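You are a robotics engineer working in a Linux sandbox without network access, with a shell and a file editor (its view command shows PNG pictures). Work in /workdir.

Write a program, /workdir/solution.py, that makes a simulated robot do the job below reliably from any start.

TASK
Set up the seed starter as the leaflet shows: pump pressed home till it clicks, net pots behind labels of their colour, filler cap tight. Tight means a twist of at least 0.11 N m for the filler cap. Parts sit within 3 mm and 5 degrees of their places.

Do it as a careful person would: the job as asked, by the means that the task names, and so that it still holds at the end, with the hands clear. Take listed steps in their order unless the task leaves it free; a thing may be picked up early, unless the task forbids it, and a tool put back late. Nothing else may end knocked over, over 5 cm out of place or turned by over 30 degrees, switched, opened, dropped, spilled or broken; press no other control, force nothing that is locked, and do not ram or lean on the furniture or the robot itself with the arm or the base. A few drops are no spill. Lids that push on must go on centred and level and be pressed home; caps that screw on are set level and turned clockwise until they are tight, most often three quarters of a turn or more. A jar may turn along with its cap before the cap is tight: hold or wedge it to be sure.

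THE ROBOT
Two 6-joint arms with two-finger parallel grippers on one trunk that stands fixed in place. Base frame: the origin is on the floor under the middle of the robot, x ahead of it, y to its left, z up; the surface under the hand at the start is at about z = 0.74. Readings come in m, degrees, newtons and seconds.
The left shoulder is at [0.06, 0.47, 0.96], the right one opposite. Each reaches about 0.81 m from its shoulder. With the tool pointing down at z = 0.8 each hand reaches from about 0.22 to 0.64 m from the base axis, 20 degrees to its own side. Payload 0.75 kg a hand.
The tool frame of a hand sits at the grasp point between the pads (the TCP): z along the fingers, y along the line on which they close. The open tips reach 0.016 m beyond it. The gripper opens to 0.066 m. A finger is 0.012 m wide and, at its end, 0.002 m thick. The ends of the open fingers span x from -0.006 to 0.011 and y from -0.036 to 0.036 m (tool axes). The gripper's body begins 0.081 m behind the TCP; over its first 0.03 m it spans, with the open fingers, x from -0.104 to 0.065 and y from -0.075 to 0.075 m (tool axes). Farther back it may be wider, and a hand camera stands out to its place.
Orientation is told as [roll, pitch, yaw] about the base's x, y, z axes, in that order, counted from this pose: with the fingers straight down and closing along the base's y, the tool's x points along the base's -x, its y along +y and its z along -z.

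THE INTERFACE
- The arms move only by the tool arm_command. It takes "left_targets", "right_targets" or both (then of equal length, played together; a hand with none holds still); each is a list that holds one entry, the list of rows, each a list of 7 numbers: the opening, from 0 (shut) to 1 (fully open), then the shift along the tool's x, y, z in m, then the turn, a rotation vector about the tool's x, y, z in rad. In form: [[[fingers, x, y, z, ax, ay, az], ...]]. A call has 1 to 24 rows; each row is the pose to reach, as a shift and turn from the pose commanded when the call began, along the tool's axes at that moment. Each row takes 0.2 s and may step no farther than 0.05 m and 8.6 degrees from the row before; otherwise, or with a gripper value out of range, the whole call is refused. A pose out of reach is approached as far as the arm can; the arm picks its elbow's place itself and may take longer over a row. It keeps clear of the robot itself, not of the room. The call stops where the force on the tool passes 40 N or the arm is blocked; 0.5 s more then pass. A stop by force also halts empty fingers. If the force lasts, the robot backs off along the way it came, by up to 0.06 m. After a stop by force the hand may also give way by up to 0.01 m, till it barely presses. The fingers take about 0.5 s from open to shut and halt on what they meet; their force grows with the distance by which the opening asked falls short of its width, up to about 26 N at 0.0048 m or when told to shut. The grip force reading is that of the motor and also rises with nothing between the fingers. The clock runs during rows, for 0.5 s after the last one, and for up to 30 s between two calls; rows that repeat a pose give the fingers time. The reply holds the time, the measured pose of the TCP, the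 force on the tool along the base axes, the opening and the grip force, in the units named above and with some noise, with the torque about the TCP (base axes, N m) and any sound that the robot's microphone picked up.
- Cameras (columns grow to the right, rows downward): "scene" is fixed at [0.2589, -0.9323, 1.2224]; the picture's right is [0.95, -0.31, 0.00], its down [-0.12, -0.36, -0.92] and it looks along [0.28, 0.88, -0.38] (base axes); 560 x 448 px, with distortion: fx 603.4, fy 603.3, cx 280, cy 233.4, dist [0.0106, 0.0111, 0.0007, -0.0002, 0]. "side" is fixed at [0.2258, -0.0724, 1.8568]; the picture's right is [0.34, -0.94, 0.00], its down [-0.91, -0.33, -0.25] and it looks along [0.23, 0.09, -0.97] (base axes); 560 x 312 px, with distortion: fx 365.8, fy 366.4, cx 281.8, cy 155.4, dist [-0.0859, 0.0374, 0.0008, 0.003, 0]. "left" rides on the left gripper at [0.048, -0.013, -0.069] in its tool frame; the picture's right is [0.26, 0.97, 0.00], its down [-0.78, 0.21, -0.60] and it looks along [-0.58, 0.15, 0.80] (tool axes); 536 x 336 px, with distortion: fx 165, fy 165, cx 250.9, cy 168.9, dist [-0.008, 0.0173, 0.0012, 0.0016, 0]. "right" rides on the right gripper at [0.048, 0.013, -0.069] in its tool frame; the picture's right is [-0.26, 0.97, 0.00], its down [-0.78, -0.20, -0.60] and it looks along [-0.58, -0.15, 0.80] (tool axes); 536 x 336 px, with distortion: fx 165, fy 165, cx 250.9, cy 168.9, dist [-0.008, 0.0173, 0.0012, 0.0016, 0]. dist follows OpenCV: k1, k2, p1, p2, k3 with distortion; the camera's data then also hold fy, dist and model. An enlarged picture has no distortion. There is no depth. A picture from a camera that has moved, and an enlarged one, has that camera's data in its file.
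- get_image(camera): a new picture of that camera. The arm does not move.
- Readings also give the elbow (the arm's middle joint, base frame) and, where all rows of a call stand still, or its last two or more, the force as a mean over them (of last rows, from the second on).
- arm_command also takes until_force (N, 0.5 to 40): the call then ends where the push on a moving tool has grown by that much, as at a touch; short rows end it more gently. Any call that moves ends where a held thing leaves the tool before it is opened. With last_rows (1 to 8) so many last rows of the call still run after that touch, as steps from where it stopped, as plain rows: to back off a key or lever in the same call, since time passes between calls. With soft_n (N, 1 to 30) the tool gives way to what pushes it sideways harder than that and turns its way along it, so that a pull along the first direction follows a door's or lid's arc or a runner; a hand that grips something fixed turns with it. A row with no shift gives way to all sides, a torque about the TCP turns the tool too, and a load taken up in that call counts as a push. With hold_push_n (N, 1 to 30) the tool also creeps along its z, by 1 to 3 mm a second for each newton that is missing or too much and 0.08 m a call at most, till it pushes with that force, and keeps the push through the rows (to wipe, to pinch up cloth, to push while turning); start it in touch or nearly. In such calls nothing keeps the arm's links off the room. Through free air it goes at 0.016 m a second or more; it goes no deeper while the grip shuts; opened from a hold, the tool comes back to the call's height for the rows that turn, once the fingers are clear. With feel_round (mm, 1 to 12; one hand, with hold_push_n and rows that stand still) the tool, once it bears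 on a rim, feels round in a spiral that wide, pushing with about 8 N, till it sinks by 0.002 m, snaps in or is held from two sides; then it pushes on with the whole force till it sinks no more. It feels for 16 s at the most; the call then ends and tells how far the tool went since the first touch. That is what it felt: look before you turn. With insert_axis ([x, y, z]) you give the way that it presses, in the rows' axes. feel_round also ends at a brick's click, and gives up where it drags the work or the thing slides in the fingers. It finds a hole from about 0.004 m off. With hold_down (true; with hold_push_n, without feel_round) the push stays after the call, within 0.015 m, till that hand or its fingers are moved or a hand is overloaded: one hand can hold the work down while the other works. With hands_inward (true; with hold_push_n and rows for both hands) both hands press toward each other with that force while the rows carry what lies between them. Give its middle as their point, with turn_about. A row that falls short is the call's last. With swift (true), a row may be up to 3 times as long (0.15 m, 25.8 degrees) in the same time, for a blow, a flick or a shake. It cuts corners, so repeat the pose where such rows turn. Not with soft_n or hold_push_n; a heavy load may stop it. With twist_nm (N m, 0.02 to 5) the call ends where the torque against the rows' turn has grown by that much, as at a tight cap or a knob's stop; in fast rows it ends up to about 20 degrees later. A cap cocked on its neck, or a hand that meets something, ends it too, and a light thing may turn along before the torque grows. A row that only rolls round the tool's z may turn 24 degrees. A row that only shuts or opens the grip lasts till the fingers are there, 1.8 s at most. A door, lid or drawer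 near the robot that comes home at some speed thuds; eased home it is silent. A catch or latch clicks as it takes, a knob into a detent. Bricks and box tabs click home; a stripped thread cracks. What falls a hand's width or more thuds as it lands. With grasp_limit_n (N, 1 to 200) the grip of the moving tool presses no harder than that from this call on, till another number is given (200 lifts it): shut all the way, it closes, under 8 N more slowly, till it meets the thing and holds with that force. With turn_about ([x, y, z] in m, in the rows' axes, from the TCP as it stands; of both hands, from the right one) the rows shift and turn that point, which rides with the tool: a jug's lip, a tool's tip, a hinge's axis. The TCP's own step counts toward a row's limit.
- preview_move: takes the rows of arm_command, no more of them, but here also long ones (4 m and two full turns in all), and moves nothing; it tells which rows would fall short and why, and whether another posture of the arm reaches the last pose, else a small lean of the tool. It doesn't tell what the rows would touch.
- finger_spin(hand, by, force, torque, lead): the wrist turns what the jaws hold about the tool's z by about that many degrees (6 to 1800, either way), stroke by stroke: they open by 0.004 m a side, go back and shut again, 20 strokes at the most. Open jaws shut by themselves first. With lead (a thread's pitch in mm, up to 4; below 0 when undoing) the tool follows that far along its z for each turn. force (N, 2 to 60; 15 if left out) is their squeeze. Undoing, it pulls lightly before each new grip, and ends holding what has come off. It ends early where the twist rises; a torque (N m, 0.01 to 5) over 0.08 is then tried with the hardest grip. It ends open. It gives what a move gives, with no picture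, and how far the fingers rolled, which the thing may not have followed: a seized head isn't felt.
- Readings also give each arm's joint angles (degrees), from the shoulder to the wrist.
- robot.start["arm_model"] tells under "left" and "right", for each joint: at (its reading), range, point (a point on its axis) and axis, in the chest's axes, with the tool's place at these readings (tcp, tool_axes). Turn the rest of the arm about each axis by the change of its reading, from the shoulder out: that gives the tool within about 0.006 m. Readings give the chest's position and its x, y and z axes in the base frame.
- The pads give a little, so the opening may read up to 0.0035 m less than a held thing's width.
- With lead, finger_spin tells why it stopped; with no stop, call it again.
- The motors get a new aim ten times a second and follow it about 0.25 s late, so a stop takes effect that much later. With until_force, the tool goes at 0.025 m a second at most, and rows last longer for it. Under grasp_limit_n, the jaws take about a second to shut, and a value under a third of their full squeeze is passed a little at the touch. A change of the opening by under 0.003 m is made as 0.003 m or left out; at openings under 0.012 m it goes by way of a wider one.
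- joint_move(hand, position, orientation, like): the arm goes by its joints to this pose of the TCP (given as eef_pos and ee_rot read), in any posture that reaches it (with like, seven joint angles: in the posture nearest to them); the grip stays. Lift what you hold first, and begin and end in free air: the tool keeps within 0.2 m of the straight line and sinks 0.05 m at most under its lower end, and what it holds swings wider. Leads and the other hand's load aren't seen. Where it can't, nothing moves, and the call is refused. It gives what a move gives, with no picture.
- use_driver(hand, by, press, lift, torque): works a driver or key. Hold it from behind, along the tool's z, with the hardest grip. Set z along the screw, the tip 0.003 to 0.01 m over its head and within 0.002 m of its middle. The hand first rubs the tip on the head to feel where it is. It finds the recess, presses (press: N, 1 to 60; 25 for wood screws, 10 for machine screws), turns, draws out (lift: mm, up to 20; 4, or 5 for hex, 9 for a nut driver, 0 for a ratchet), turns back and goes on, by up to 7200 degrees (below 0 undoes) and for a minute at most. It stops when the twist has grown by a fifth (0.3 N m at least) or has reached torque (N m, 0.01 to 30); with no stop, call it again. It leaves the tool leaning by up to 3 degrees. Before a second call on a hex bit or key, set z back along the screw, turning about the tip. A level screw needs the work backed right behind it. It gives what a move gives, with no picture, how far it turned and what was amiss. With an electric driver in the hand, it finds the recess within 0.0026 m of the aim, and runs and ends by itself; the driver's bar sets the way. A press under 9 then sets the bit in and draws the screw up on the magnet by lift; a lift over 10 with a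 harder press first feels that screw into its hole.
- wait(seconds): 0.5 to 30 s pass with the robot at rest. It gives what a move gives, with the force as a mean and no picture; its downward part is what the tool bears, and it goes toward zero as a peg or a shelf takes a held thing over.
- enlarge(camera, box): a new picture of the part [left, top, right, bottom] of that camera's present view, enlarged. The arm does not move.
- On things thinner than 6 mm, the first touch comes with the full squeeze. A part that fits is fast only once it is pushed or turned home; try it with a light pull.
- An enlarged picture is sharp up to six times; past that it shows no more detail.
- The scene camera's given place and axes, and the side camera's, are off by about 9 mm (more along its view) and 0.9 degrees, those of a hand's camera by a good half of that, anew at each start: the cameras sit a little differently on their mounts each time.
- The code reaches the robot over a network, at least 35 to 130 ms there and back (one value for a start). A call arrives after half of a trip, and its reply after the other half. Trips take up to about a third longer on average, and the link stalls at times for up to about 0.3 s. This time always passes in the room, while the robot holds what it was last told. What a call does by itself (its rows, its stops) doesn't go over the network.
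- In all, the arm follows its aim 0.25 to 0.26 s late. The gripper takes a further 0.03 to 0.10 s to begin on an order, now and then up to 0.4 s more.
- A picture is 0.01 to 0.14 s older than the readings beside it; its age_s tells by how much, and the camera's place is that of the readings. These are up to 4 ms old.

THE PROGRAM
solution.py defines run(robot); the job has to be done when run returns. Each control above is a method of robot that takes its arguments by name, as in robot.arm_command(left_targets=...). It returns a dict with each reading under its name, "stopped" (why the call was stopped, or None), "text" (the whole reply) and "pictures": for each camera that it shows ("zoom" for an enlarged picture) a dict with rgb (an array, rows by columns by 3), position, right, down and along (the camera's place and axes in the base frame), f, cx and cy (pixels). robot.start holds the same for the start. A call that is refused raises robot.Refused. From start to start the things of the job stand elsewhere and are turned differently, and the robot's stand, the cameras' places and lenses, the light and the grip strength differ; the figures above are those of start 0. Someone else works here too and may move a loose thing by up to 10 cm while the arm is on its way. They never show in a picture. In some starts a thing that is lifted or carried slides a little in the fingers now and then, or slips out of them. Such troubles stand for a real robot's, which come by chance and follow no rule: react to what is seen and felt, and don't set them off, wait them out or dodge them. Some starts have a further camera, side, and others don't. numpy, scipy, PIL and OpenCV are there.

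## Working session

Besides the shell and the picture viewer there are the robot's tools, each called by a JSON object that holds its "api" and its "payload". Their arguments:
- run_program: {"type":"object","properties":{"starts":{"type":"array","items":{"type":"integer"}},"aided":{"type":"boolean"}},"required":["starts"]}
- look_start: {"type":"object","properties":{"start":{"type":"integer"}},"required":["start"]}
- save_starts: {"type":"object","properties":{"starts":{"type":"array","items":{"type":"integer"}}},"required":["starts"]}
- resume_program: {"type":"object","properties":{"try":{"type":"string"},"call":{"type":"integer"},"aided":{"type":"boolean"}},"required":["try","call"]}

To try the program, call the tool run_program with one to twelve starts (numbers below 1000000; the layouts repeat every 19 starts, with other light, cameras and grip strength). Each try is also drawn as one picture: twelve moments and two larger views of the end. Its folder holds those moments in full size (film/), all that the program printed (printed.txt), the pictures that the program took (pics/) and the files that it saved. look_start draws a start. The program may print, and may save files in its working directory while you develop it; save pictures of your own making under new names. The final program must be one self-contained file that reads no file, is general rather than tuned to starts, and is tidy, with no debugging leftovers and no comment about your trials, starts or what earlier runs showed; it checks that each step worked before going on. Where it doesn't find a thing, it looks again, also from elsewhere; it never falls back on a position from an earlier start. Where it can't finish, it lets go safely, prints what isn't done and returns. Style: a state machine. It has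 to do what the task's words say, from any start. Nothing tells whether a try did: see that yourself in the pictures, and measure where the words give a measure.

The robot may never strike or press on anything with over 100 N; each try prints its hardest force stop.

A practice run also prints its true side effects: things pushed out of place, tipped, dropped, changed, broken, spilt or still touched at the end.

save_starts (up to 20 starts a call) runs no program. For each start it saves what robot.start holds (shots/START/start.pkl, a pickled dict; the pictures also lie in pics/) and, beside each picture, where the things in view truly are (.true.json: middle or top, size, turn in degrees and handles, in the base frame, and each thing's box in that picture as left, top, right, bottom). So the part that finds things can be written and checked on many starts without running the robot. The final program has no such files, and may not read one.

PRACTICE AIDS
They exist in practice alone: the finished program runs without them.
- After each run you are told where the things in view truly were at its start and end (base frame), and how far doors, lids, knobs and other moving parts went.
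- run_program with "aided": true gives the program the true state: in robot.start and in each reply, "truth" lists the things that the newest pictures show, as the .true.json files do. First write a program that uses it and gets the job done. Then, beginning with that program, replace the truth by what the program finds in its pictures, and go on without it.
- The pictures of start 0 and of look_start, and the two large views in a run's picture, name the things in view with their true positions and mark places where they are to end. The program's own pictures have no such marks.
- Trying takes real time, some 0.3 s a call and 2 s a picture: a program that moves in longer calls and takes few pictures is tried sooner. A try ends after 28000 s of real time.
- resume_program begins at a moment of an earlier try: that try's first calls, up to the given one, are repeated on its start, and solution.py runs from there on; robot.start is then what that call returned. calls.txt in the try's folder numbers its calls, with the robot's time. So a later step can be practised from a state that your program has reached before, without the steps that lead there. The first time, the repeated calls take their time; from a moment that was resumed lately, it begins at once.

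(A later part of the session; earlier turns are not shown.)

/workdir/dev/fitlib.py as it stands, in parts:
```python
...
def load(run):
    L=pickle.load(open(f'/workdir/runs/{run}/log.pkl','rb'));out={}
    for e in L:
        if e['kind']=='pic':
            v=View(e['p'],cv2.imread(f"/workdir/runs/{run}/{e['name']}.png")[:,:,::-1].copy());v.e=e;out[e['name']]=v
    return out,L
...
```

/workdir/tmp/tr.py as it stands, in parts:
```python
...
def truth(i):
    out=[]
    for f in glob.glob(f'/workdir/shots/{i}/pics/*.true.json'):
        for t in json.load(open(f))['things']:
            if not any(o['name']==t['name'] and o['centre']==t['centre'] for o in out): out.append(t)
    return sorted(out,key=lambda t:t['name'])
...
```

```bash
cd /workdir; cat dev/fitlib.py; cat dev/t10.py; cat dev/shape.py | head -60; cat dev/mont.py; cat tmp/tr.py
```

```text
import cv2, numpy as np, pickle, sys
from x_base import *
from scipy.optimize import least_squares
inv=np.linalg.inv
def ap(T,P): return P@T[:3,:3].T+T[:3,3]
def ex(v): return TT(rv(v[3:]),v[:3])
K=8
def ring(hx,hy,r,z,cx=0,cy=0):
    a=(np.arange(4*K)+.5)*np.pi/2/K; c,s=np.cos(a),np.sin(a)
    rr=r if r>=max(hx,hy) else r/np.cos(np.pi/4/K)
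    return np.c_[cx+np.sign(c)*(hx-r)+rr*c,cy+np.sign(s)*(hy-r)+rr*s,np.full(4*K,z)]/1000
def circ(r,z,cx=0,cy=0): return ring(r,r,r,z,cx,cy)
class Mesh:
    def __init__(s,lofts):
        # loft: (rings, marked ring indices)
        V=[];F=[];E=[];N=4*K;j=np.arange(N);j1=(j+1)%N;nv=nf=0;L=[]
        for li,(rings,marks) in enumerate(lofts):
            n=len(rings);V+=rings
            for i in range(n-1):
                a=nv+i*N;f=nf+i*N
                F.append(np.c_[a+j,a+j1,a+N+j1,a+N+j]); L+= [li]*N
                E.append(np.c_[a+j1,a+N+j1,f+j,f+j1,0*j])
                if i: E.append(np.c_[a+j,a+j1,f-N+j,f+j,0*j+(i in marks)])
            nv+=n*N;nf+=(n-1)*N
        s.V=np.vstack(V);s.F=np.vstack(F);s.E=np.vstack(E);s.L=np.array(L)
        Q=s.V[s.F];s.C=Q.mean(1);s.N=np.cross(Q[:,2]-Q[:,0],Q[:,3]-Q[:,1]); s.N/=np.linalg.norm(s.N,axis=1)[:,None]+1e-15
    def hidden(s,eye,P,eps=.0007):
        front=((eye-s.C)*s.N).sum(1)>0
        Q=s.V[s.F[front]]-eye;N=s.N[front];D=P-eye;d=np.linalg.norm(D,axis=1);D=D/d[:,None]
        W=np.cross(Q,np.roll(Q,-1,1))
        ins=np.ones((len(P),len(Q)),bool)
        for k in range(4): ins&=D@W[:,k].T<=1e-12
        t=((s.C[front]-eye)*N).sum(1)/np.minimum(D@N.T,-1e-9)
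        return (ins&(t<d[:,None]-eps)).any(1)
    def outline(s,eye,step):
        front=((eye-s.C)*s.N).sum(1)>0
        fa,fb=front[s.E[:,2]],front[s.E[:,3]]
        m=(fa!=fb)|(fa&fb&(s.E[:,4]>0));E=s.E[m];face=np.where(fb[m],E[:,3],E[:,2])
        A,B=s.V[E[:,0]],s.V[E[:,1]];M=(A+B)/2-eye
        ln=np.linalg.norm(np.cross(B-A,M),axis=1)/(M*M).sum(1)/step
        c=np.r_[0,np.cumsum(ln)];u=np.arange(.5,c[-1]);i=np.searchsorted(c,u)-1;t=(u-c[i])/ln[i]
        P=A[i]+(B-A)[i]*t[:,None]
        n=np.cross((B-A)[i],P-eye);n/=np.linalg.norm(n,axis=1)[:,None]
        n*=np.sign(((P-s.C[face[i]])*n).sum(1))[:,None]
        ok=~s.hidden(eye,P+n*.0001)
        return dict(P=P[ok],n=n[ok],ia=E[i,0][ok],ib=E[i,1][ok],t=t[ok],face=face[i][ok])
class View:
    def __init__(s,p,rgb):
        s.p=p;s.rgb=rgb;s.f=p['f'];s.c=np.array([p['cx'],p['cy']])-.5
        s.T=TT(np.c_[p['right'],p['down'],p['along']],p['position'])
        u,_,v=np.linalg.svd(s.T[:3,:3]);s.T[:3,:3]=u@v
        if 'dist' in p:
            Km=np.array([[s.f,0,s.c[0]],[0,p['fy'],s.c[1]],[0,0,1]]);K2=Km.copy();K2[1,1]=s.f
            s.rgb=cv2.undistort(rgb,Km,np.array(p['dist']),None,K2)
        s.im=cv2.GaussianBlur(s.rgb.astype(np.float32),(0,0),.8)
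    def px(s,Pc): return Pc[...,:2]/Pc[...,2:]*s.f+s.c
def samp(im,uv):
    uv=uv.astype(np.float32);return cv2.remap(im,uv[...,0],uv[...,1],cv2.INTER_LINEAR,borderMode=cv2.BORDER_REPLICATE)
def proj(v,T,o):
    Pc=ap(T,o['P']);uv=v.px(Pc);n=(o['n']@T[:3,:3].T)[:,:2];return uv,n/np.linalg.norm(n,axis=1)[:,None]
def sub(o,m): return {k:a[m] for k,a in o.items()}
def match(v,mesh,T,rng,cmap=None,step=4):
    o=mesh.outline(inv(T)[:3,3],step/v.f);uv,n=proj(v,T,o);H,W=v.im.shape[:2]
    m=(uv>3).all(1)&(uv<[W-4,H-4]).all(1)&(ap(T,o['P'])[:,2]>.02);o=sub(o,m);uv=uv[m];n=n[m]
    if len(uv)<10: return None
    t=np.arange(-rng-1.5,rng+1.6,.5);G=uv[:,None]+n[:,None]*t[None,:,None]
    pr=samp(v.im if cmap is None else cmap,G)
    g=pr[:,:-2]-pr[:,2:];g=np.linalg.norm(g,axis=2) if cmap is None else g;t=t[1:-1]
    pk=(g[:,1:-1]>=g[:,:-2])&(g[:,1:-1]>g[:,2:]);sc=np.where(pk,np.maximum(g[:,1:-1],0)**.7*np.exp(-.7*(t[1:-1]/rng)**2),0)
    k=sc.argmax(1)+1;i=np.arange(len(k));a,b,c=g[i,k-1],g[i,k],g[i,k+1]
    d=t[k]+.25*(a-c)/np.minimum(a-2*b+c,-1e-6);w=np.clip((b-2)/8,0,1)*(sc.max(1)>0)
    d=np.where(w>0,d,0)
    o.update(uv=uv+n*d[:,None],nn=n,w=w,d=d);return o
def resid(v,T,o,P=None): return ((v.px(ap(T,o['P'] if P is None else P))-o['uv'])*o['nn']).sum(1)
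def gn(v,T,o,sig,B=np.eye(6),it=4):
    for _ in range(it):
        r=resid(v,T,o);J=np.array([(resid(v,T@ex(b*1e-5),o)-r)/1e-5 for b in B]).T
        w=o['w']/(1+(r/sig)**2)**2;H=J.T@(J*w[:,None])
        T=T@ex(-np.linalg.solve(H+np.eye(len(B))*1e1,J.T@(w*r))@B)
    return T,H
def refine(v,mesh,T,cmap=None,rngs=(16,10,6,4,3,2),B=np.eye(6)):
    for g in rngs:
        o=match(v,mesh,T,g,cmap if g>2.5 else None)
        if o is None: return None,None,0
        T,H=gn(v,T,o,max(g/2.5,.7),B)
    r=resid(v,T,o);o['H']=H
    return T,o,float((o['w']*(abs(r)<1)).mean())
def coarse(v,mesh,T,cmap,R=60,st=3):
    o=mesh.outline(inv(T)[:3,3],8/v.f);uv,n=proj(v,T,o);b=cv2.GaussianBlur(cmap,(0,0),st*1.2)
    g=np.dstack([cv2.Sobel(b,5,1,0),cv2.Sobel(b,5,0,1)])/8;g/=np.linalg.norm(g,axis=2)[...,None]+2
    a=np.arange(-R,R+1,st);S=np.array(np.meshgrid(a,a)).reshape(2,-1).T;c=uv.mean(0);best=(-9,)
    Pm=ap(T,o['P']).mean(0)
    for ang in rad(np.array([-5,-2.5,0,2.5,5])):
      for sc in(.94,1,1.06):
        u2=(uv-c)@Rz(ang)[:2,:2].T*sc+c
        s=-(samp(g,u2[None]+S[:,None])*n).sum(2).mean(1);k=s.argmax()
        if s[k]>best[0]: best=(s[k],u2+S[k])
    _,rvec,tv=cv2.solvePnP(o['P'],best[1],np.array([[v.f,0,v.c[0]],[0,v.f,v.c[1]],[0,0,1]]),None,Rot.from_matrix(T[:3,:3]).as_rotvec().reshape(3,1).copy(),T[:3,3].reshape(3,1).copy(),True)
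    return TT(rv(rvec.ravel()),tv.ravel())
def draw(v,mesh,T,s=2,im=None,col=(0,0,255)):
    if im is None: im=cv2.resize(v.rgb[:,:,::-1],None,fx=s,fy=s,interpolation=cv2.INTER_CUBIC)
    o=mesh.outline(inv(T)[:3,3],3/v.f)
    for u in (proj(v,T,o)[0]+.5)*s-.5:
        if abs(u).max()<5000: cv2.circle(im,tuple(int(round(a*16)) for a in u),10,col,-1,cv2.LINE_AA,4)
    return im
def load(run):
    L=pickle.load(open(f'/workdir/runs/{run}/log.pkl','rb'));out={}
    for e in L:
        if e['kind']=='pic':
            v=View(e['p'],cv2.imread(f"/workdir/runs/{run}/{e['name']}.png")[:,:,::-1].copy());v.e=e;out[e['name']]=v
    return out,L
def bundle(build,P,free,obs,rounds=3,rng=(4,2,2),Bs=None,verbose=True):
    """obs: list of [view,T]; refines shape parameters and poses together"""
    for it in range(rounds):
        M=build(P);dV=[(build({**P,k:P[k]+.05}).V-M.V)/.05 for k in free];A=np.eye(len(free))*1.;b=np.zeros(len(free));sc=[];st=[]
        for ob in obs:
            v,T=ob[:2];B=np.eye(6) if Bs is None else Bs
            o=match(v,M,T,rng[min(it,len(rng)-1)]*max(1,v.f/1500))
            if o is None: continue
            sig=max(1,v.f/1500)*(1.5 if it==0 else .7)
            T,_=gn(v,T,o,sig,B);ob[1]=T;r=resid(v,T,o);w=o['w']/(1+(r/sig)**2)**2
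            J=np.array([(resid(v,T@ex(e*1e-5),o)-r)/1e-5 for e in B]).T
            S=np.array([(resid(v,T,o,o['P']+.01*(d[o['ia']]*(1-o['t'][:,None])+d[o['ib']]*o['t'][:,None]))-r)/.01 for d in dV]).T
            X=np.linalg.solve(J.T@(J*w[:,None])+np.eye(len(B))*10,J.T@(S*w[:,None]));S2=S-J@X
            A+=S2.T@(S2*w[:,None]);b+=S2.T@(w*r);sc.append((o['w']*(abs(r)<sig*1.4)).mean());st.append((ob,X))
        d=-np.linalg.solve(A,b)
        for ob,X in st: ob[1]=ob[1]@ex(-(X@d)@(np.eye(6) if Bs is None else Bs))
        P={**P,**{k:P[k]+e for k,e in zip(free,d)}}
    if verbose: print(round(np.mean(sc),3),' '.join(f'{k}={P[k]:.2f}({e:.2f})' for k,e in zip(free,np.sqrt(np.diag(inv(A))))))
    return P
from shape import *
from t4 import grav,lg
def wide(v,M,T,R=90,st=3):
    o=M.outline(inv(T)[:3,3],6/v.f);uv,n=proj(v,T,o);b=cv2.GaussianBlur(v.im,(0,0),2.)
    gx,gy=cv2.Sobel(b,5,1,0)/8,cv2.Sobel(b,5,0,1)/8
    a=(gx*gx-gy*gy).sum(2);c=2*(gx*gy).sum(2);m=(gx*gx+gy*gy).sum(2)+1.5;g=np.dstack([a/m,c/m])
    n2=np.c_[n[:,0]**2-n[:,1]**2,2*n[:,0]*n[:,1]];a=np.arange(-R,R+1,st);S=np.array(np.meshgrid(a,a)).reshape(2,-1).T;c0=uv.mean(0);out=[]
    for sc in(.9,.95,1,1.05,1.1):
        u2=(uv-c0)*sc+c0;s=(samp(g,u2[None]+S[:,None])*n2).sum(2).mean(1);k=s.argmax()
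        Pm=ap(T,o['P']).mean(0);z=Pm[2]/sc;P2=np.r_[(Pm[:2]/Pm[2]+S[k]/v.f)*z,z];out.append(TT(p=P2-Pm)@T)
    return out
jobs=[(pump,dict(r=15,h=20,c=2.5,p=6.5,H=47,d=1),'010_start1',['pump'],TT(p=[.434,.229,.748]),XYZ),
(cap,dict(r=16.8,h=16.5,c=1),'010_start1',['cap'],TT(p=[.435,.319,.748]),XYZ),
(pot,dict(a=14.2,b=17,h=32,r=20,H=44,c=1,i=16,j=12),'010_start1',['pot'],TT(p=[.510,.384,.748]),XYZ),
(cone,dict(a=10.8,r=13.4,H=48,c=1.8,s=3),'011_start1',['cone'],TT(p=[.635,.326,.748]),XYZ),
(deck,dict(u=94,v=23,h=7,x=99.6,y=28.5,r=6.6,H=16.6,o=17.4,p=63.8),'011_start1',['deck'],TT(Rz(rad(-90)),[.439,.054,.748]),np.eye(6)),
(dome,dict(r=24,R=24,H=38,c=3,d=3),'012_start1',['dome'],TT(p=[.447,-.242,.748]),XYZ),
(dome,dict(r=24,R=24,H=38,c=3,d=3),'012_start1',['domeb'],TT(p=[.257,.025,.74]),XYZ),
(hood,dict(z0=0,z1=16,cy=-66,x=95,y=27,r=12,u=8,v=5.4,a=14,b=12,s0=1,s1=23,a0=4,a1=16,w=10),'012_start1',['hood'],TT(Rz(rad(-85)),[.577+.0405,-.321+.0035,.748]),np.eye(6)),
(cone,dict(a=10.8,r=13.4,H=48,c=1.8,s=3),'011_start16',['coneb'],TT(p=[.451,.464,.74]),XYZ)]
out=[];ims=[]
for b,P,run,pre,W,B in jobs:
    M=b(P)
    for v in views(run,pre):
        T0=inv(v.W)@W;best=max((refine(v,M,T,None,(8,5,3,2,2),B) for T in wide(v,M,T0)),key=lambda t:t[2]);T=best[0]
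        h=v.e['cam'];q=ik(h,read(v.e['r'],h),False)
        print(run,h,v.name.ljust(8),'%.2f'%best[2],'err world',((v.W@T)[:3,3]-W[:3,3]).round(4)*1000,'q',np.degrees(q).round(),'g',grav(h,q)[1:])
        out.append(dict(run=run,h=h,name=v.name,T=T,q=q,W=W,full=len(B)==6,sc=best[2]));ims.append(draw(v,M,T))
pickle.dump(out,open('/workdir/tmp/t10.pkl','wb'));mont.mont(ims,8,220)
from fitlib import *
import mont
np.set_printoptions(precision=2,suppress=True,linewidth=170)
CAL=pickle.load(open('/workdir/tmp/cal.pkl','rb'))
def views(run,pre):
    V,L=load(run);out=[]
    for n,v in V.items():
        if n.split('_')[0] in pre:
            h=v.e['cam'];off,M,B=CAL[run.split('start')[1],h];v.W=B@fk(h,ik(h,read(v.e['r'],h),False)+off)@M;v.name=n;out.append(v)
    return out
def wbundle(build,P,free,vs,W,B=np.eye(6),rngs=(14,10,7,7,5,5,4,3,3,2,2,2)):
    C=[np.zeros(6) for v in vs];n=len(vs);nb=len(B);nf=len(free);sp=np.r_[[.0006]*3,[.003]*3];P0=dict(P)
    for it,g in enumerate(rngs):
        M=build(P);dV=[(build({**P,k:P[k]+.05}).V-M.V)/.05 for k in free];N=nf+nb+6*n;A=np.zeros((N,N));b=np.zeros(N);sc=[]
        for i,v in enumerate(vs):
            T=inv(v.W@ex(C[i]))@W;o=match(v,M,T,g,step=3)
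            if o is None: continue
            r=resid(v,T,o);sig=max(g/2.5,.6);w=o['w']/(1+(r/sig)**2)**2/sig**2*.3;J=np.zeros((len(r),N))
            for k,d in enumerate(dV): J[:,k]=(resid(v,T,o,o['P']+.01*(d[o['ia']]*(1-o['t'][:,None])+d[o['ib']]*o['t'][:,None]))-r)/.01
            for k,e in enumerate(B): J[:,nf+k]=(resid(v,T@ex(e*1e-5),o)-r)/1e-5
            for k,e in enumerate(np.eye(6)): J[:,nf+nb+6*i+k]=(resid(v,ex(-e*1e-5)@T,o)-r)/1e-5
            A+=J.T@(J*w[:,None]);b+=J.T@(w*r);sc.append((o['w']*(abs(r)<1)).mean())
        pr=np.r_[[(100 if it<2 else .3)]*nf,[1e3]*nb,np.tile(1/sp**2,n)];A+=np.diag(pr);b+=pr*np.r_[np.zeros(nf+nb),np.concatenate(C)]
        d=-np.linalg.solve(A,b);P={**P,**{k:P[k]+e for k,e in zip(free,d)}};W=W@ex(d[nf:nf+nb]@B);C=[c+e for c,e in zip(C,d[nf+nb:].reshape(-1,6))]
    print(np.array(sc),W[:3,3]*1000,Rot.from_matrix(W[:3,:3]).as_euler('xyz',degrees=True),'\n  ',' '.join(f'{k}={P[k]:.2f}({e:.2f})' for k,e in zip(free,np.sqrt(np.diag(inv(A))))))
    M=build(P);return P,W,[draw(v,M,inv(v.W@ex(c))@W) for v,c in zip(vs,C)]
def lathe(pts,marks=()): return Mesh([([circ(r,z) for r,z in pts],marks)])
def O(p): return type('o',(),p)
XYZ=np.eye(6)[:3];XYZW=np.eye(6)[[0,1,2,5]];XY=np.eye(6)[:2]
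def pump(p):
    g=O(p);return lathe([(0,0),(g.r,0),(g.r,g.h-g.c),(g.r-g.c,g.h),(g.p,g.h),(g.p,g.H-g.d),(g.p-g.d,g.H),(0,g.H)])
def cap(p):
    g=O(p);return lathe([(0,0),(g.r,0),(g.r,g.h-g.c),(g.r-g.c,g.h),(0,g.h)])
def pot(p):
    g=O(p);return lathe([(0,0),(g.a,0),(g.b,g.h),(g.r,g.h),(g.r,g.H-g.c),(g.r-g.c,g.H),(g.i,g.H),(g.j,3),(0,3)])
def cone(p):
    g=O(p);return Mesh([([circ(r,z) for r,z in[(0,0),(g.a,0),(g.r,g.H-g.c),(g.r-g.c,g.H),(g.s,g.H),(0,g.H)]],(4,))])
def dome(p):
    g=O(p);return lathe([(0,0),(g.r,0),(g.R,g.H-g.c),(g.R-g.d,g.H),(0,g.H)])
def post(p):
    g=O(p);return Mesh([([ring(0,0,0,0),ring(g.x,g.y,g.r,0),ring(g.x,g.y,g.r,g.h),ring(g.u,g.v,g.r,g.h),ring(g.u,g.v,g.r,g.H),ring(0,0,0,g.H)],())])
def deck(p):
    g=O(p);L=[([ring(0,0,0,0),ring(g.u,g.v,1,0),ring(g.u,g.v,1,g.h),ring(g.x,g.y,g.r,g.h),ring(g.x,g.y,g.r,g.H),ring(0,0,0,g.H)],())]
    for k in(-1,0,1): L.append(([circ(g.o+.5,g.H+.01,k*g.p),circ(g.o,g.H+.02,k*g.p),circ(0,g.H+.03,k*g.p)],(1,)))
    return Mesh(L)
def hood(p):
    g=O(p);return Mesh([([ring(0,0,0,g.z0,0,g.cy),ring(g.x,g.y,g.r,g.z0,0,g.cy),ring(g.x,g.y,g.r,g.z1,0,g.cy),ring(0,0,0,g.z1,0,g.cy)],()),
      ([ring(g.u,g.v,.8,g.s0),ring(g.a,g.b,1.5,g.s0),ring(g.a,g.b,1.5,g.s1),ring(g.u,g.v,.8,g.s1),ring(g.u,g.v,.8,g.s0)],()),
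      ([ring(0,0,0,g.a0,0,-27),ring(g.w,17,.3,g.a0,0,-27),ring(g.w,17,.3,g.a1,0,-27),ring(0,0,0,g.a1,0,-27)],())])
if __name__=='__main__':
    ims=[]
    def go(b,P,free,vs,W,B):
        print(b.__name__,end=' ');P,W,im=wbundle(b,P,free.split(),vs,W,B);ims.extend(im[1:4] if b in(dome,post,hood) else im[1:2]);return P
    go(pump,dict(r=15,h=20,c=2.5,p=6,H=47,d=1),'r h c p H',views('010_start1',['pump']),TT(p=[.434,.229,.748]),XYZ)
    go(cap,dict(r=16.8,h=16,c=1),'r h',views('010_start1',['cap']),TT(p=[.435,.319,.748]),XYZ)
    go(pot,dict(a=14,b=16.5,h=34,r=20,H=44,c=1,i=15,j=12),'a b h r H i',views('010_start1',['pot']),TT(p=[.510,.384,.748]),XYZ)
    go(cone,dict(a=11,r=13.5,H=48,c=1.5,s=3),'a r H s c',views('011_start1',['cone']),TT(p=[.635,.326,.748]),XYZ)
    go(cone,dict(a=11,r=13.5,H=48,c=1.5,s=3),'a r H s c',views('011_start16',['coneb']),TT(p=[.451,.464,.74]),XYZ)
    go(dome,dict(r=24,R=24,H=38,c=3,d=3),'r R H c d',views('012_start1',['dome']),TT(p=[.447,-.242,.748]),XYZ)
    go(dome,dict(r=24,R=24,H=38,c=3,d=3),'r R H c d',views('012_start1',['domeb']),TT(p=[.257,.025,.74]),XYZ)
import cv2,numpy as np,sys,glob,os
def mont(files,cols,w,out='/workdir/tmp/x.png',label=True,h=None):
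    ims=[]
    for f in files:
        im=cv2.imread(f) if isinstance(f,str) else f
        im=cv2.resize(im,(w,int(round(im.shape[0]*w/im.shape[1]))),interpolation=cv2.INTER_AREA if im.shape[1]>w else cv2.INTER_CUBIC)
        if label and isinstance(f,str): cv2.putText(im,(f.split('start')[-1] if 'start' in f else os.path.basename(f))[:-4],(3,12),0,.42,(0,255,255),1)
        ims.append(im)
    rows=[]
    for i in range(0,len(ims),cols):
        r=ims[i:i+cols]; H=max(a.shape[0] for a in r)
        r=[cv2.copyMakeBorder(a,0,H-a.shape[0],0,0,0) for a in r]+[np.zeros((H,w,3),np.uint8)]*(cols-len(r))
        rows.append(np.hstack(r))
    cv2.imwrite(out,np.vstack(rows))
if __name__=='__main__':
    fs=[f for a in sys.argv[3:] for f in sorted(glob.glob(a))]
    mont(fs,int(sys.argv[1]),int(sys.argv[2]))
import json,glob,sys
def truth(i):
    out=[]
    for f in glob.glob(f'/workdir/shots/{i}/pics/*.true.json'):
        for t in json.load(open(f))['things']:
            if not any(o['name']==t['name'] and o['centre']==t['centre'] for o in out): out.append(t)
    return sorted(out,key=lambda t:t['name'])
if __name__=='__main__':
    names=sorted({t['name'] for t in truth(0)})
    for n in names:
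        print('==',n)
        for i in range(19):
            print(i,' | '.join('%d,%d,%d y%d%s'%(*[round(1000*c) for c in t['centre']],t['yaw'],(' t%d'%t['tilt'] if t['tilt'] else '')) for t in truth(i) if t['name']==n),end=' ;; ')
        print()
```

View /workdir/start0/pics/000_scene.png

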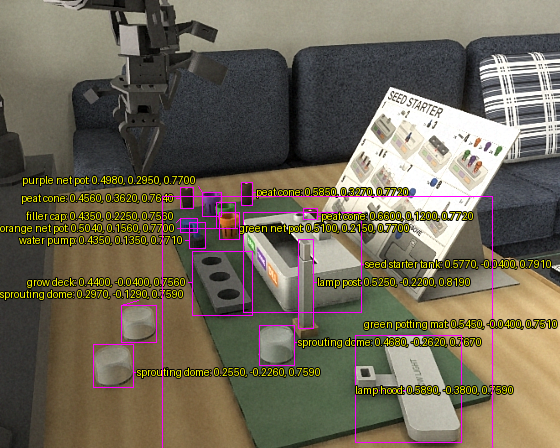

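View /workdir/start0/pics/000_side.png

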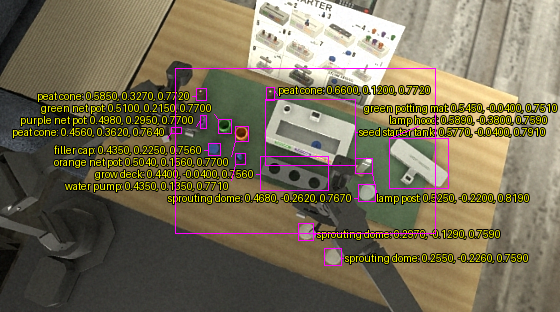

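```bash
cd /workdir; python3 dev/mont.py 2 536 'start0/pics/000_left.png' 'start0/pics/000_right.png' 'shots/7/pics/*left.png' 'shots/7/pics/*right.png' 'shots/22/pics/*left.png' 'shots/22/pics/*right.png'; cat dev/x_base.py | head -80; ls runs; ls runs/013_*|head -20
```

```text
import cv2, numpy as np, time, pickle
from scipy.spatial.transform import Rotation as Rot
R0=np.diag([-1.,1,-1])
def rv(v): return Rot.from_rotvec(v).as_matrix()
def Rz(a): return rv([0,0,a])
def Ry(a): return rv([0,a,0])
def Rx(a): return rv([a,0,0])
def TT(R=np.eye(3),p=(0,0,0)):
    T=np.eye(4);T[:3,:3]=R;T[:3,3]=p;return T
rad=np.radians
def tool(p,az=0,tilt=0,roll=0):
    return TT(Rz(rad(az))@Ry(-rad(tilt))@R0@Rz(rad(roll)),p)
def read(r,h):
    return TT(Rot.from_euler('xyz',r[h+'_ee_rot'],degrees=True).as_matrix()@R0,r[h+'_eef_pos'])
CAMR={'left':np.array([[.26,.97,0],[-.78,.21,-.6],[-.58,.15,.8]]).T,'right':np.array([[-.26,.97,0],[-.78,-.2,-.6],[-.58,-.15,.8]]).T}
CAMP={'left':np.array([.048,-.013,-.069]),'right':np.array([.048,.013,-.069])}
class X:
    def __init__(s,robot):
        s.robot=robot; s.r=robot.start; s.log=[]; s.cmd={h:read(s.r,h) for h in('left','right')}; s.g={'left':1,'right':1}
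        s.cam={c:p for c,p in robot.start['pictures'].items()} if robot.start.get('pictures') else {}
        s.truth=robot.start.get('truth'); s.n=0
    def rec(s,kind,r,**kw):
        d={k:v for k,v in r.items() if k not in('pictures',)}
        if 'time' in r: s.r=r
        if r.get('truth'): s.truth=r['truth']
        s.log.append(dict(kind=kind,r=d,cmd={h:s.cmd[h].copy() for h in s.cmd},**kw))
    def jm(s,h,T):
        e=Rot.from_matrix(T[:3,:3]@R0).as_euler('xyz',degrees=True)
        try: r=s.robot.joint_move(hand=h,position=T[:3,3].tolist(),orientation=e.tolist())
        except s.robot.Refused as ex: print('refused',ex); return None
        s.cmd[h]=T.copy(); s.rec('jm',r,h=h)
        if r['stopped']: print('stopped',r['stopped'])
        return r
    def go(s,h,T,g=None,step=.03,astep=7,hold=0,**kw):
        if g is not None: s.g[h]=g
        while True:
            D=np.linalg.inv(s.cmd[h])@T; w=Rot.from_matrix(D[:3,:3]).as_rotvec()
            n=max(1,int(np.ceil(max(np.linalg.norm(D[:3,3])/step,np.degrees(np.linalg.norm(w))/astep))))
            m=min(n,24-hold)
            rows=[[s.g[h],*(D[:3,3]*i/n),*(w*i/n)] for i in range(1,m+1)]
            rows+=[rows[-1]]*hold
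            r=s.robot.arm_command(**{h+'_targets':[[[float(v) for v in q] for q in rows]]},**kw)
            s.cmd[h]=s.cmd[h]@TT(rv(rows[-1][4:]),rows[-1][1:4]); s.rec('go',r,h=h)
            if r['stopped']: print('stopped',r['stopped']); return r
            if m==n: return r
    def wait(s,t=.5):
        r=s.robot.wait(seconds=t); s.rec('wait',r); return r
    def save(s,name,p,cam):
        cv2.imwrite(name+'.png',p['rgb'][:,:,::-1])
        s.log.append(dict(kind='pic',name=name,cam=cam,p={k:v for k,v in p.items() if k!='rgb'},r={k:v for k,v in s.r.items() if k!='pictures'},truth=s.truth))
    def img(s,c,name):
        r=s.robot.get_image(camera=c); s.truth=r.get('truth',s.truth); p=r['pictures'][c]; s.cam[c]=p; s.save(name,p,c); return p
    def zoom(s,c,box,name):
        r=s.robot.enlarge(camera=c,box=[int(b) for b in box]); s.truth=r.get('truth',s.truth); p=r['pictures']['zoom']; s.save(name,p,c); return p
    def zat(s,c,P,size,name):
        p=s.cam[c]; d=np.array(P)-p['position']; z=d@p['along']
        u=p['cx']+p['f']*(d@p['right'])/z; v=p['cy']+p['f']*(d@p['down'])/z
        H,W=p['rgb'].shape[:2]; hh=max(size/2*p['f']/z,H/12); hw=hh*W/H
        u=np.clip(u,hw,W-hw); v=np.clip(v,hh,H-hh)
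        return s.zoom(c,[max(0,u-hw),max(0,v-hh),min(W,u+hw),min(H,v+hh)],name)
    def thing(s,n,k=0): return [t for t in s.truth if n in t['name']][k]
    def done(s): pickle.dump(s.log,open('log.pkl','wb'))
L1=np.hypot(.05955,.3);BETA=np.arctan2(.05955,.3);L2=.3;L3=.1997
SH={'left':np.array([.06,.47,.96]),'right':np.array([.06,-.47,.96])}
SG={'left':np.array([-1,1,1,-1,1,-1]),'right':np.ones(6)}
def joints(r,h): return rad(np.delete(r[h+'_joint angles'],2))*SG[h]
def fk(h,q):
    return TT(Rz(q[0])@Ry(q[1]),SH[h])@TT(Ry(q[2]),[.05955,0,.3])@TT(Rz(q[3])@Ry(q[4])@Rz(q[5]),[0,0,L2])@TT(p=[0,0,L3])
LO=rad([-175,-104,2,-175,-105,-175]);HI=rad([175,70,178,175,126,175])
def ik(h,T,check=True):
    W=T[:3,3]-L3*T[:3,2]-SH[h]; r=np.hypot(*W[:2]); d=np.linalg.norm(W)
    if d>(.598 if check else .6058): return None
    a=np.arctan2(r,W[2]); a1=a-np.arccos((L1**2+d*d-L2**2)/(2*L1*d)); a2=a+np.arccos((L2**2+d*d-L1**2)/(2*L2*d))
    q0=np.arctan2(W[1],W[0]); e=Rot.from_matrix((Rz(q0)@Ry(a2)).T@T[:3,:3]).as_euler('ZYZ')
    q=np.array([q0,a1-BETA,a2-a1+BETA,*e])
    if check and ((q<LO+.05).any() or (q>HI-.05).any()): return None
    return q
def rows_to(s,h,Ts,**kw):
    rows=[]
    for T in Ts:
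002_start1
003_start1
005_start1
005_start10
005_start17
005_start9
006_start1
006_start16
006_start7
007_start1
008_start1
009_start1
009_start2
010_start1
010_start16
010_start2
011_start1
011_start16
012_start1
013_start1
013_start2
runs/013_start1:
calls.txt
film
film.png
log.pkl
pics
printed.txt
solution.py

runs/013_start2:
calls.txt
film
film.png
log.pkl
pics
printed.txt
solution.py
```

View /workdir/tmp/x.png

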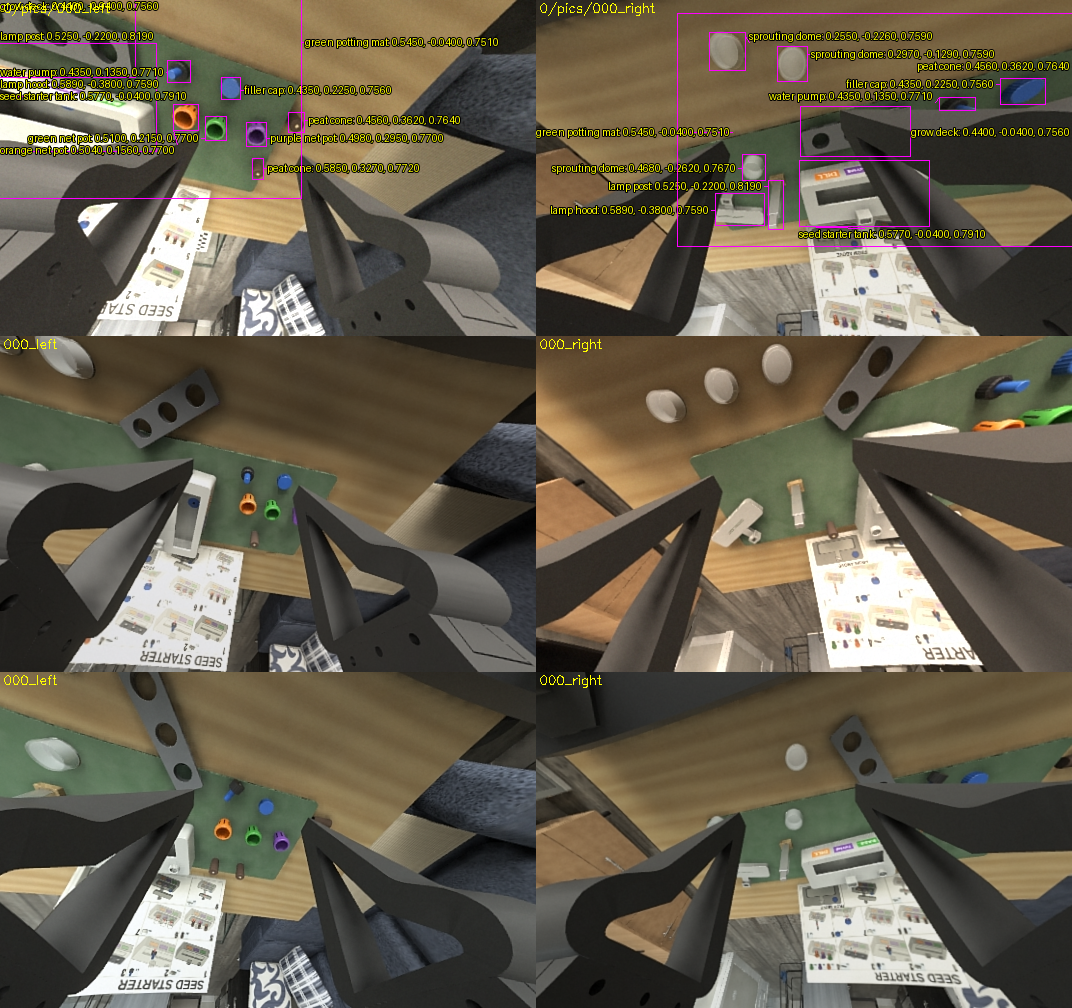

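```bash
cd /workdir; df -h /workdir | tail -1; du -sh runs shots pics tmp; ls runs/013_start1/pics | head; head -20 runs/013_start1/calls.txt | cut -c1-200; python3 -c "
import json;print(json.load(open('shots/1/pics/000_scene.true.json')))" | cut -c1-1500; ls shots/1/pics; python3 - <<'E'
import sys;sys.path.insert(0,'tmp')
from tr import truth
print(sorted({t['name'] for i in range(19) for t in truth(i)}))
for i in range(19):
    print(i,[(t['centre'],t['size'],t['yaw']) for t in truth(i) if 'mat' in t['name']], [ [round(c,3) for c in t['centre'][:2]] for t in truth(i) if 'cone' in t['name'] and t['centre'][0]>.64])
E
```

```text
/dev/vda        252G  2.0G   80G   3% /
427M	runs
130M	shots
4.0K	pics
17M	tmp
000_left.json
000_left.png
000_right.json
000_right.png
000_scene.json
000_scene.png
000_side.json
000_side.png
1 2.4 s joint_move
2 4.3 s joint_move
3 5.4 s wait
4 6.5 s wait
5 7.5 s wait
6 8.6 s wait
7 9.6 s wait
8 10.7 s wait
9 11.8 s wait
10 12.8 s wait
11 13.9 s wait
12 14.9 s wait
13 15.7 s arm_command
14 16.5 s arm_command
15 17.2 s arm_command
16 18.0 s arm_command
17 18.8 s arm_command
18 19.5 s arm_command
19 20.3 s arm_command
20 21.1 s arm_command
{'time_s': 0.0, 'things': [{'name': 'seed starter tank', 'centre': [0.576, 0.053, 0.791], 'size': [0.25, 0.128, 0.086], 'yaw': -90.0, 'tilt': 0, 'foot_top_z': [0.748, 0.834], 'box': [230, 238, 390, 343]}, {'name': 'grow deck', 'centre': [0.439, 0.054, 0.756], 'size': [0.2, 0.057, 0.017], 'yaw': -90.0, 'tilt': 0, 'foot_top_z': [0.748, 0.765], 'box': [324, 295, 434, 363]}, {'name': 'green net pot', 'centre': [0.522, 0.302, 0.77], 'size': [0.04, 0.038, 0.044], 'yaw': -153.0, 'tilt': 0, 'foot_top_z': [0.748, 0.792], 'box': [200, 342, 231, 386]}, {'name': 'peat cone', 'centre': [0.561, 0.248, 0.772], 'size': [0.027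, 0.027, 0.048], 'yaw': -89.0, 'tilt': 0, 'foot_top_z': [0.748, 0.796], 'box': [216, 318, 236, 355]}, {'name': 'sprouting dome', 'centre': [0.257, 0.025, 0.759], 'size': [0.048, 0.048, 0.038], 'yaw': -117.0, 'tilt': 0, 'foot_top_z': [0.74, 0.778], 'box': [487, 348, 505, 388]}, {'name': 'purple net pot', 'centre': [0.51, 0.384, 0.77], 'size': [0.04, 0.038, 0.044], 'yaw': -90.0, 'tilt': 0, 'foot_top_z': [0.748, 0.792], 'box': [151, 372, 185, 420]}, {'name': 'peat cone', 'centre': [0.635, 0.326, 0.772], 'size': [0.027, 0.027, 0.048], 'yaw': -122.0, 'tilt': 0, 'foot_top_z': [0.748, 0.796], 'box': [138, 319, 158, 358]}, {'name': 'sprouting dome', 'centre': [0.469, -0.139, 0.767], 'size': [0.048, 0.048, 0.038], 'yaw': -63.0, 'tilt': 0, 'foot_top_z': [0.748, 0.786], 'box': [419, 261, 449, 291]}, {'name': 'orange net pot', 'centre': [0.509, 0.234, 0.77], 'size': [0.04, 0.038, 0.
000_left.json
000_left.png
000_left.true.json
000_right.json
000_right.png
000_right.true.json
000_scene.json
000_scene.png
000_scene.true.json
000_side.json
000_side.png
000_side.true.json
['filler cap', 'green net pot', 'green potting mat', 'grow deck', 'lamp hood', 'lamp post', 'orange net pot', 'peat cone', 'purple net pot', 'seed starter tank', 'sprouting dome', 'water pump']
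0 [([0.545, -0.04, 0.751], [0.78, 0.3, 0.022], -90.0)] [[0.66, 0.12]]
1 [([0.544, 0.053, 0.751], [0.78, 0.3, 0.022], -90.0)] [[0.668, 0.406]]
2 [([0.545, 0.01, 0.751], [0.78, 0.3, 0.022], -90.0)] []
3 [([0.545, -0.04, 0.751], [0.78, 0.3, 0.022], -90.0)] [[0.647, 0.139], [0.65, 0.217]]
4 [([0.541, 0.012, 0.751], [0.78, 0.3, 0.022], -90.0)] [[0.686, 0.224]]
5 [([0.545, -0.04, 0.751], [0.78, 0.3, 0.022], -90.0)] [[0.661, 0.277]]
6 [([0.545, 0.06, 0.751], [0.78, 0.3, 0.022], -90.0)] [[0.688, 0.247], [0.65, 0.428]]
7 [([0.545, -0.04, 0.751], [0.78, 0.3, 0.022], -90.0)] [[0.673, -0.157]]
8 [([0.545, -0.04, 0.751], [0.78, 0.3, 0.022], -90.0)] []
9 [([0.545, -0.04, 0.751], [0.78, 0.3, 0.022], -90.0)] [[0.642, 0.128], [0.651, 0.213]]
10 [([0.545, 0.01, 0.751], [0.78, 0.3, 0.022], -90.0)] [[0.728, 0.281]]
11 [([0.545, -0.04, 0.751], [0.78, 0.3, 0.022], -90.0)] [[0.655, 0.152], [0.689, 0.215], [0.644, 0.319]]
12 [([0.545, -0.04, 0.751], [0.78, 0.3, 0.022], -90.0)] []
13 [([0.545, -0.04, 0.751], [0.78, 0.3, 0.022], -90.0)] [[0.677, 0.285]]
14 [([0.595, 0.01, 0.751], [0.78, 0.3, 0.022], -90.0)] [[0.679, 0.366]]
15 [([0.545, 0.06, 0.751], [0.78, 0.3, 0.022], -90.0)] [[0.672, 0.34], [0.683, 0.284]]
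16 [([0.545, 0.06, 0.751], [0.78, 0.3, 0.022], -90.0)] [[0.672, 0.271]]
17 [([0.545, -0.04, 0.751], [0.78, 0.3, 0.022], -90.0)] [[0.642, 0.121]]
18 [([0.545, -0.04, 0.751], [0.78, 0.3, 0.022], -90.0)] [[0.67, 0.172]]
```

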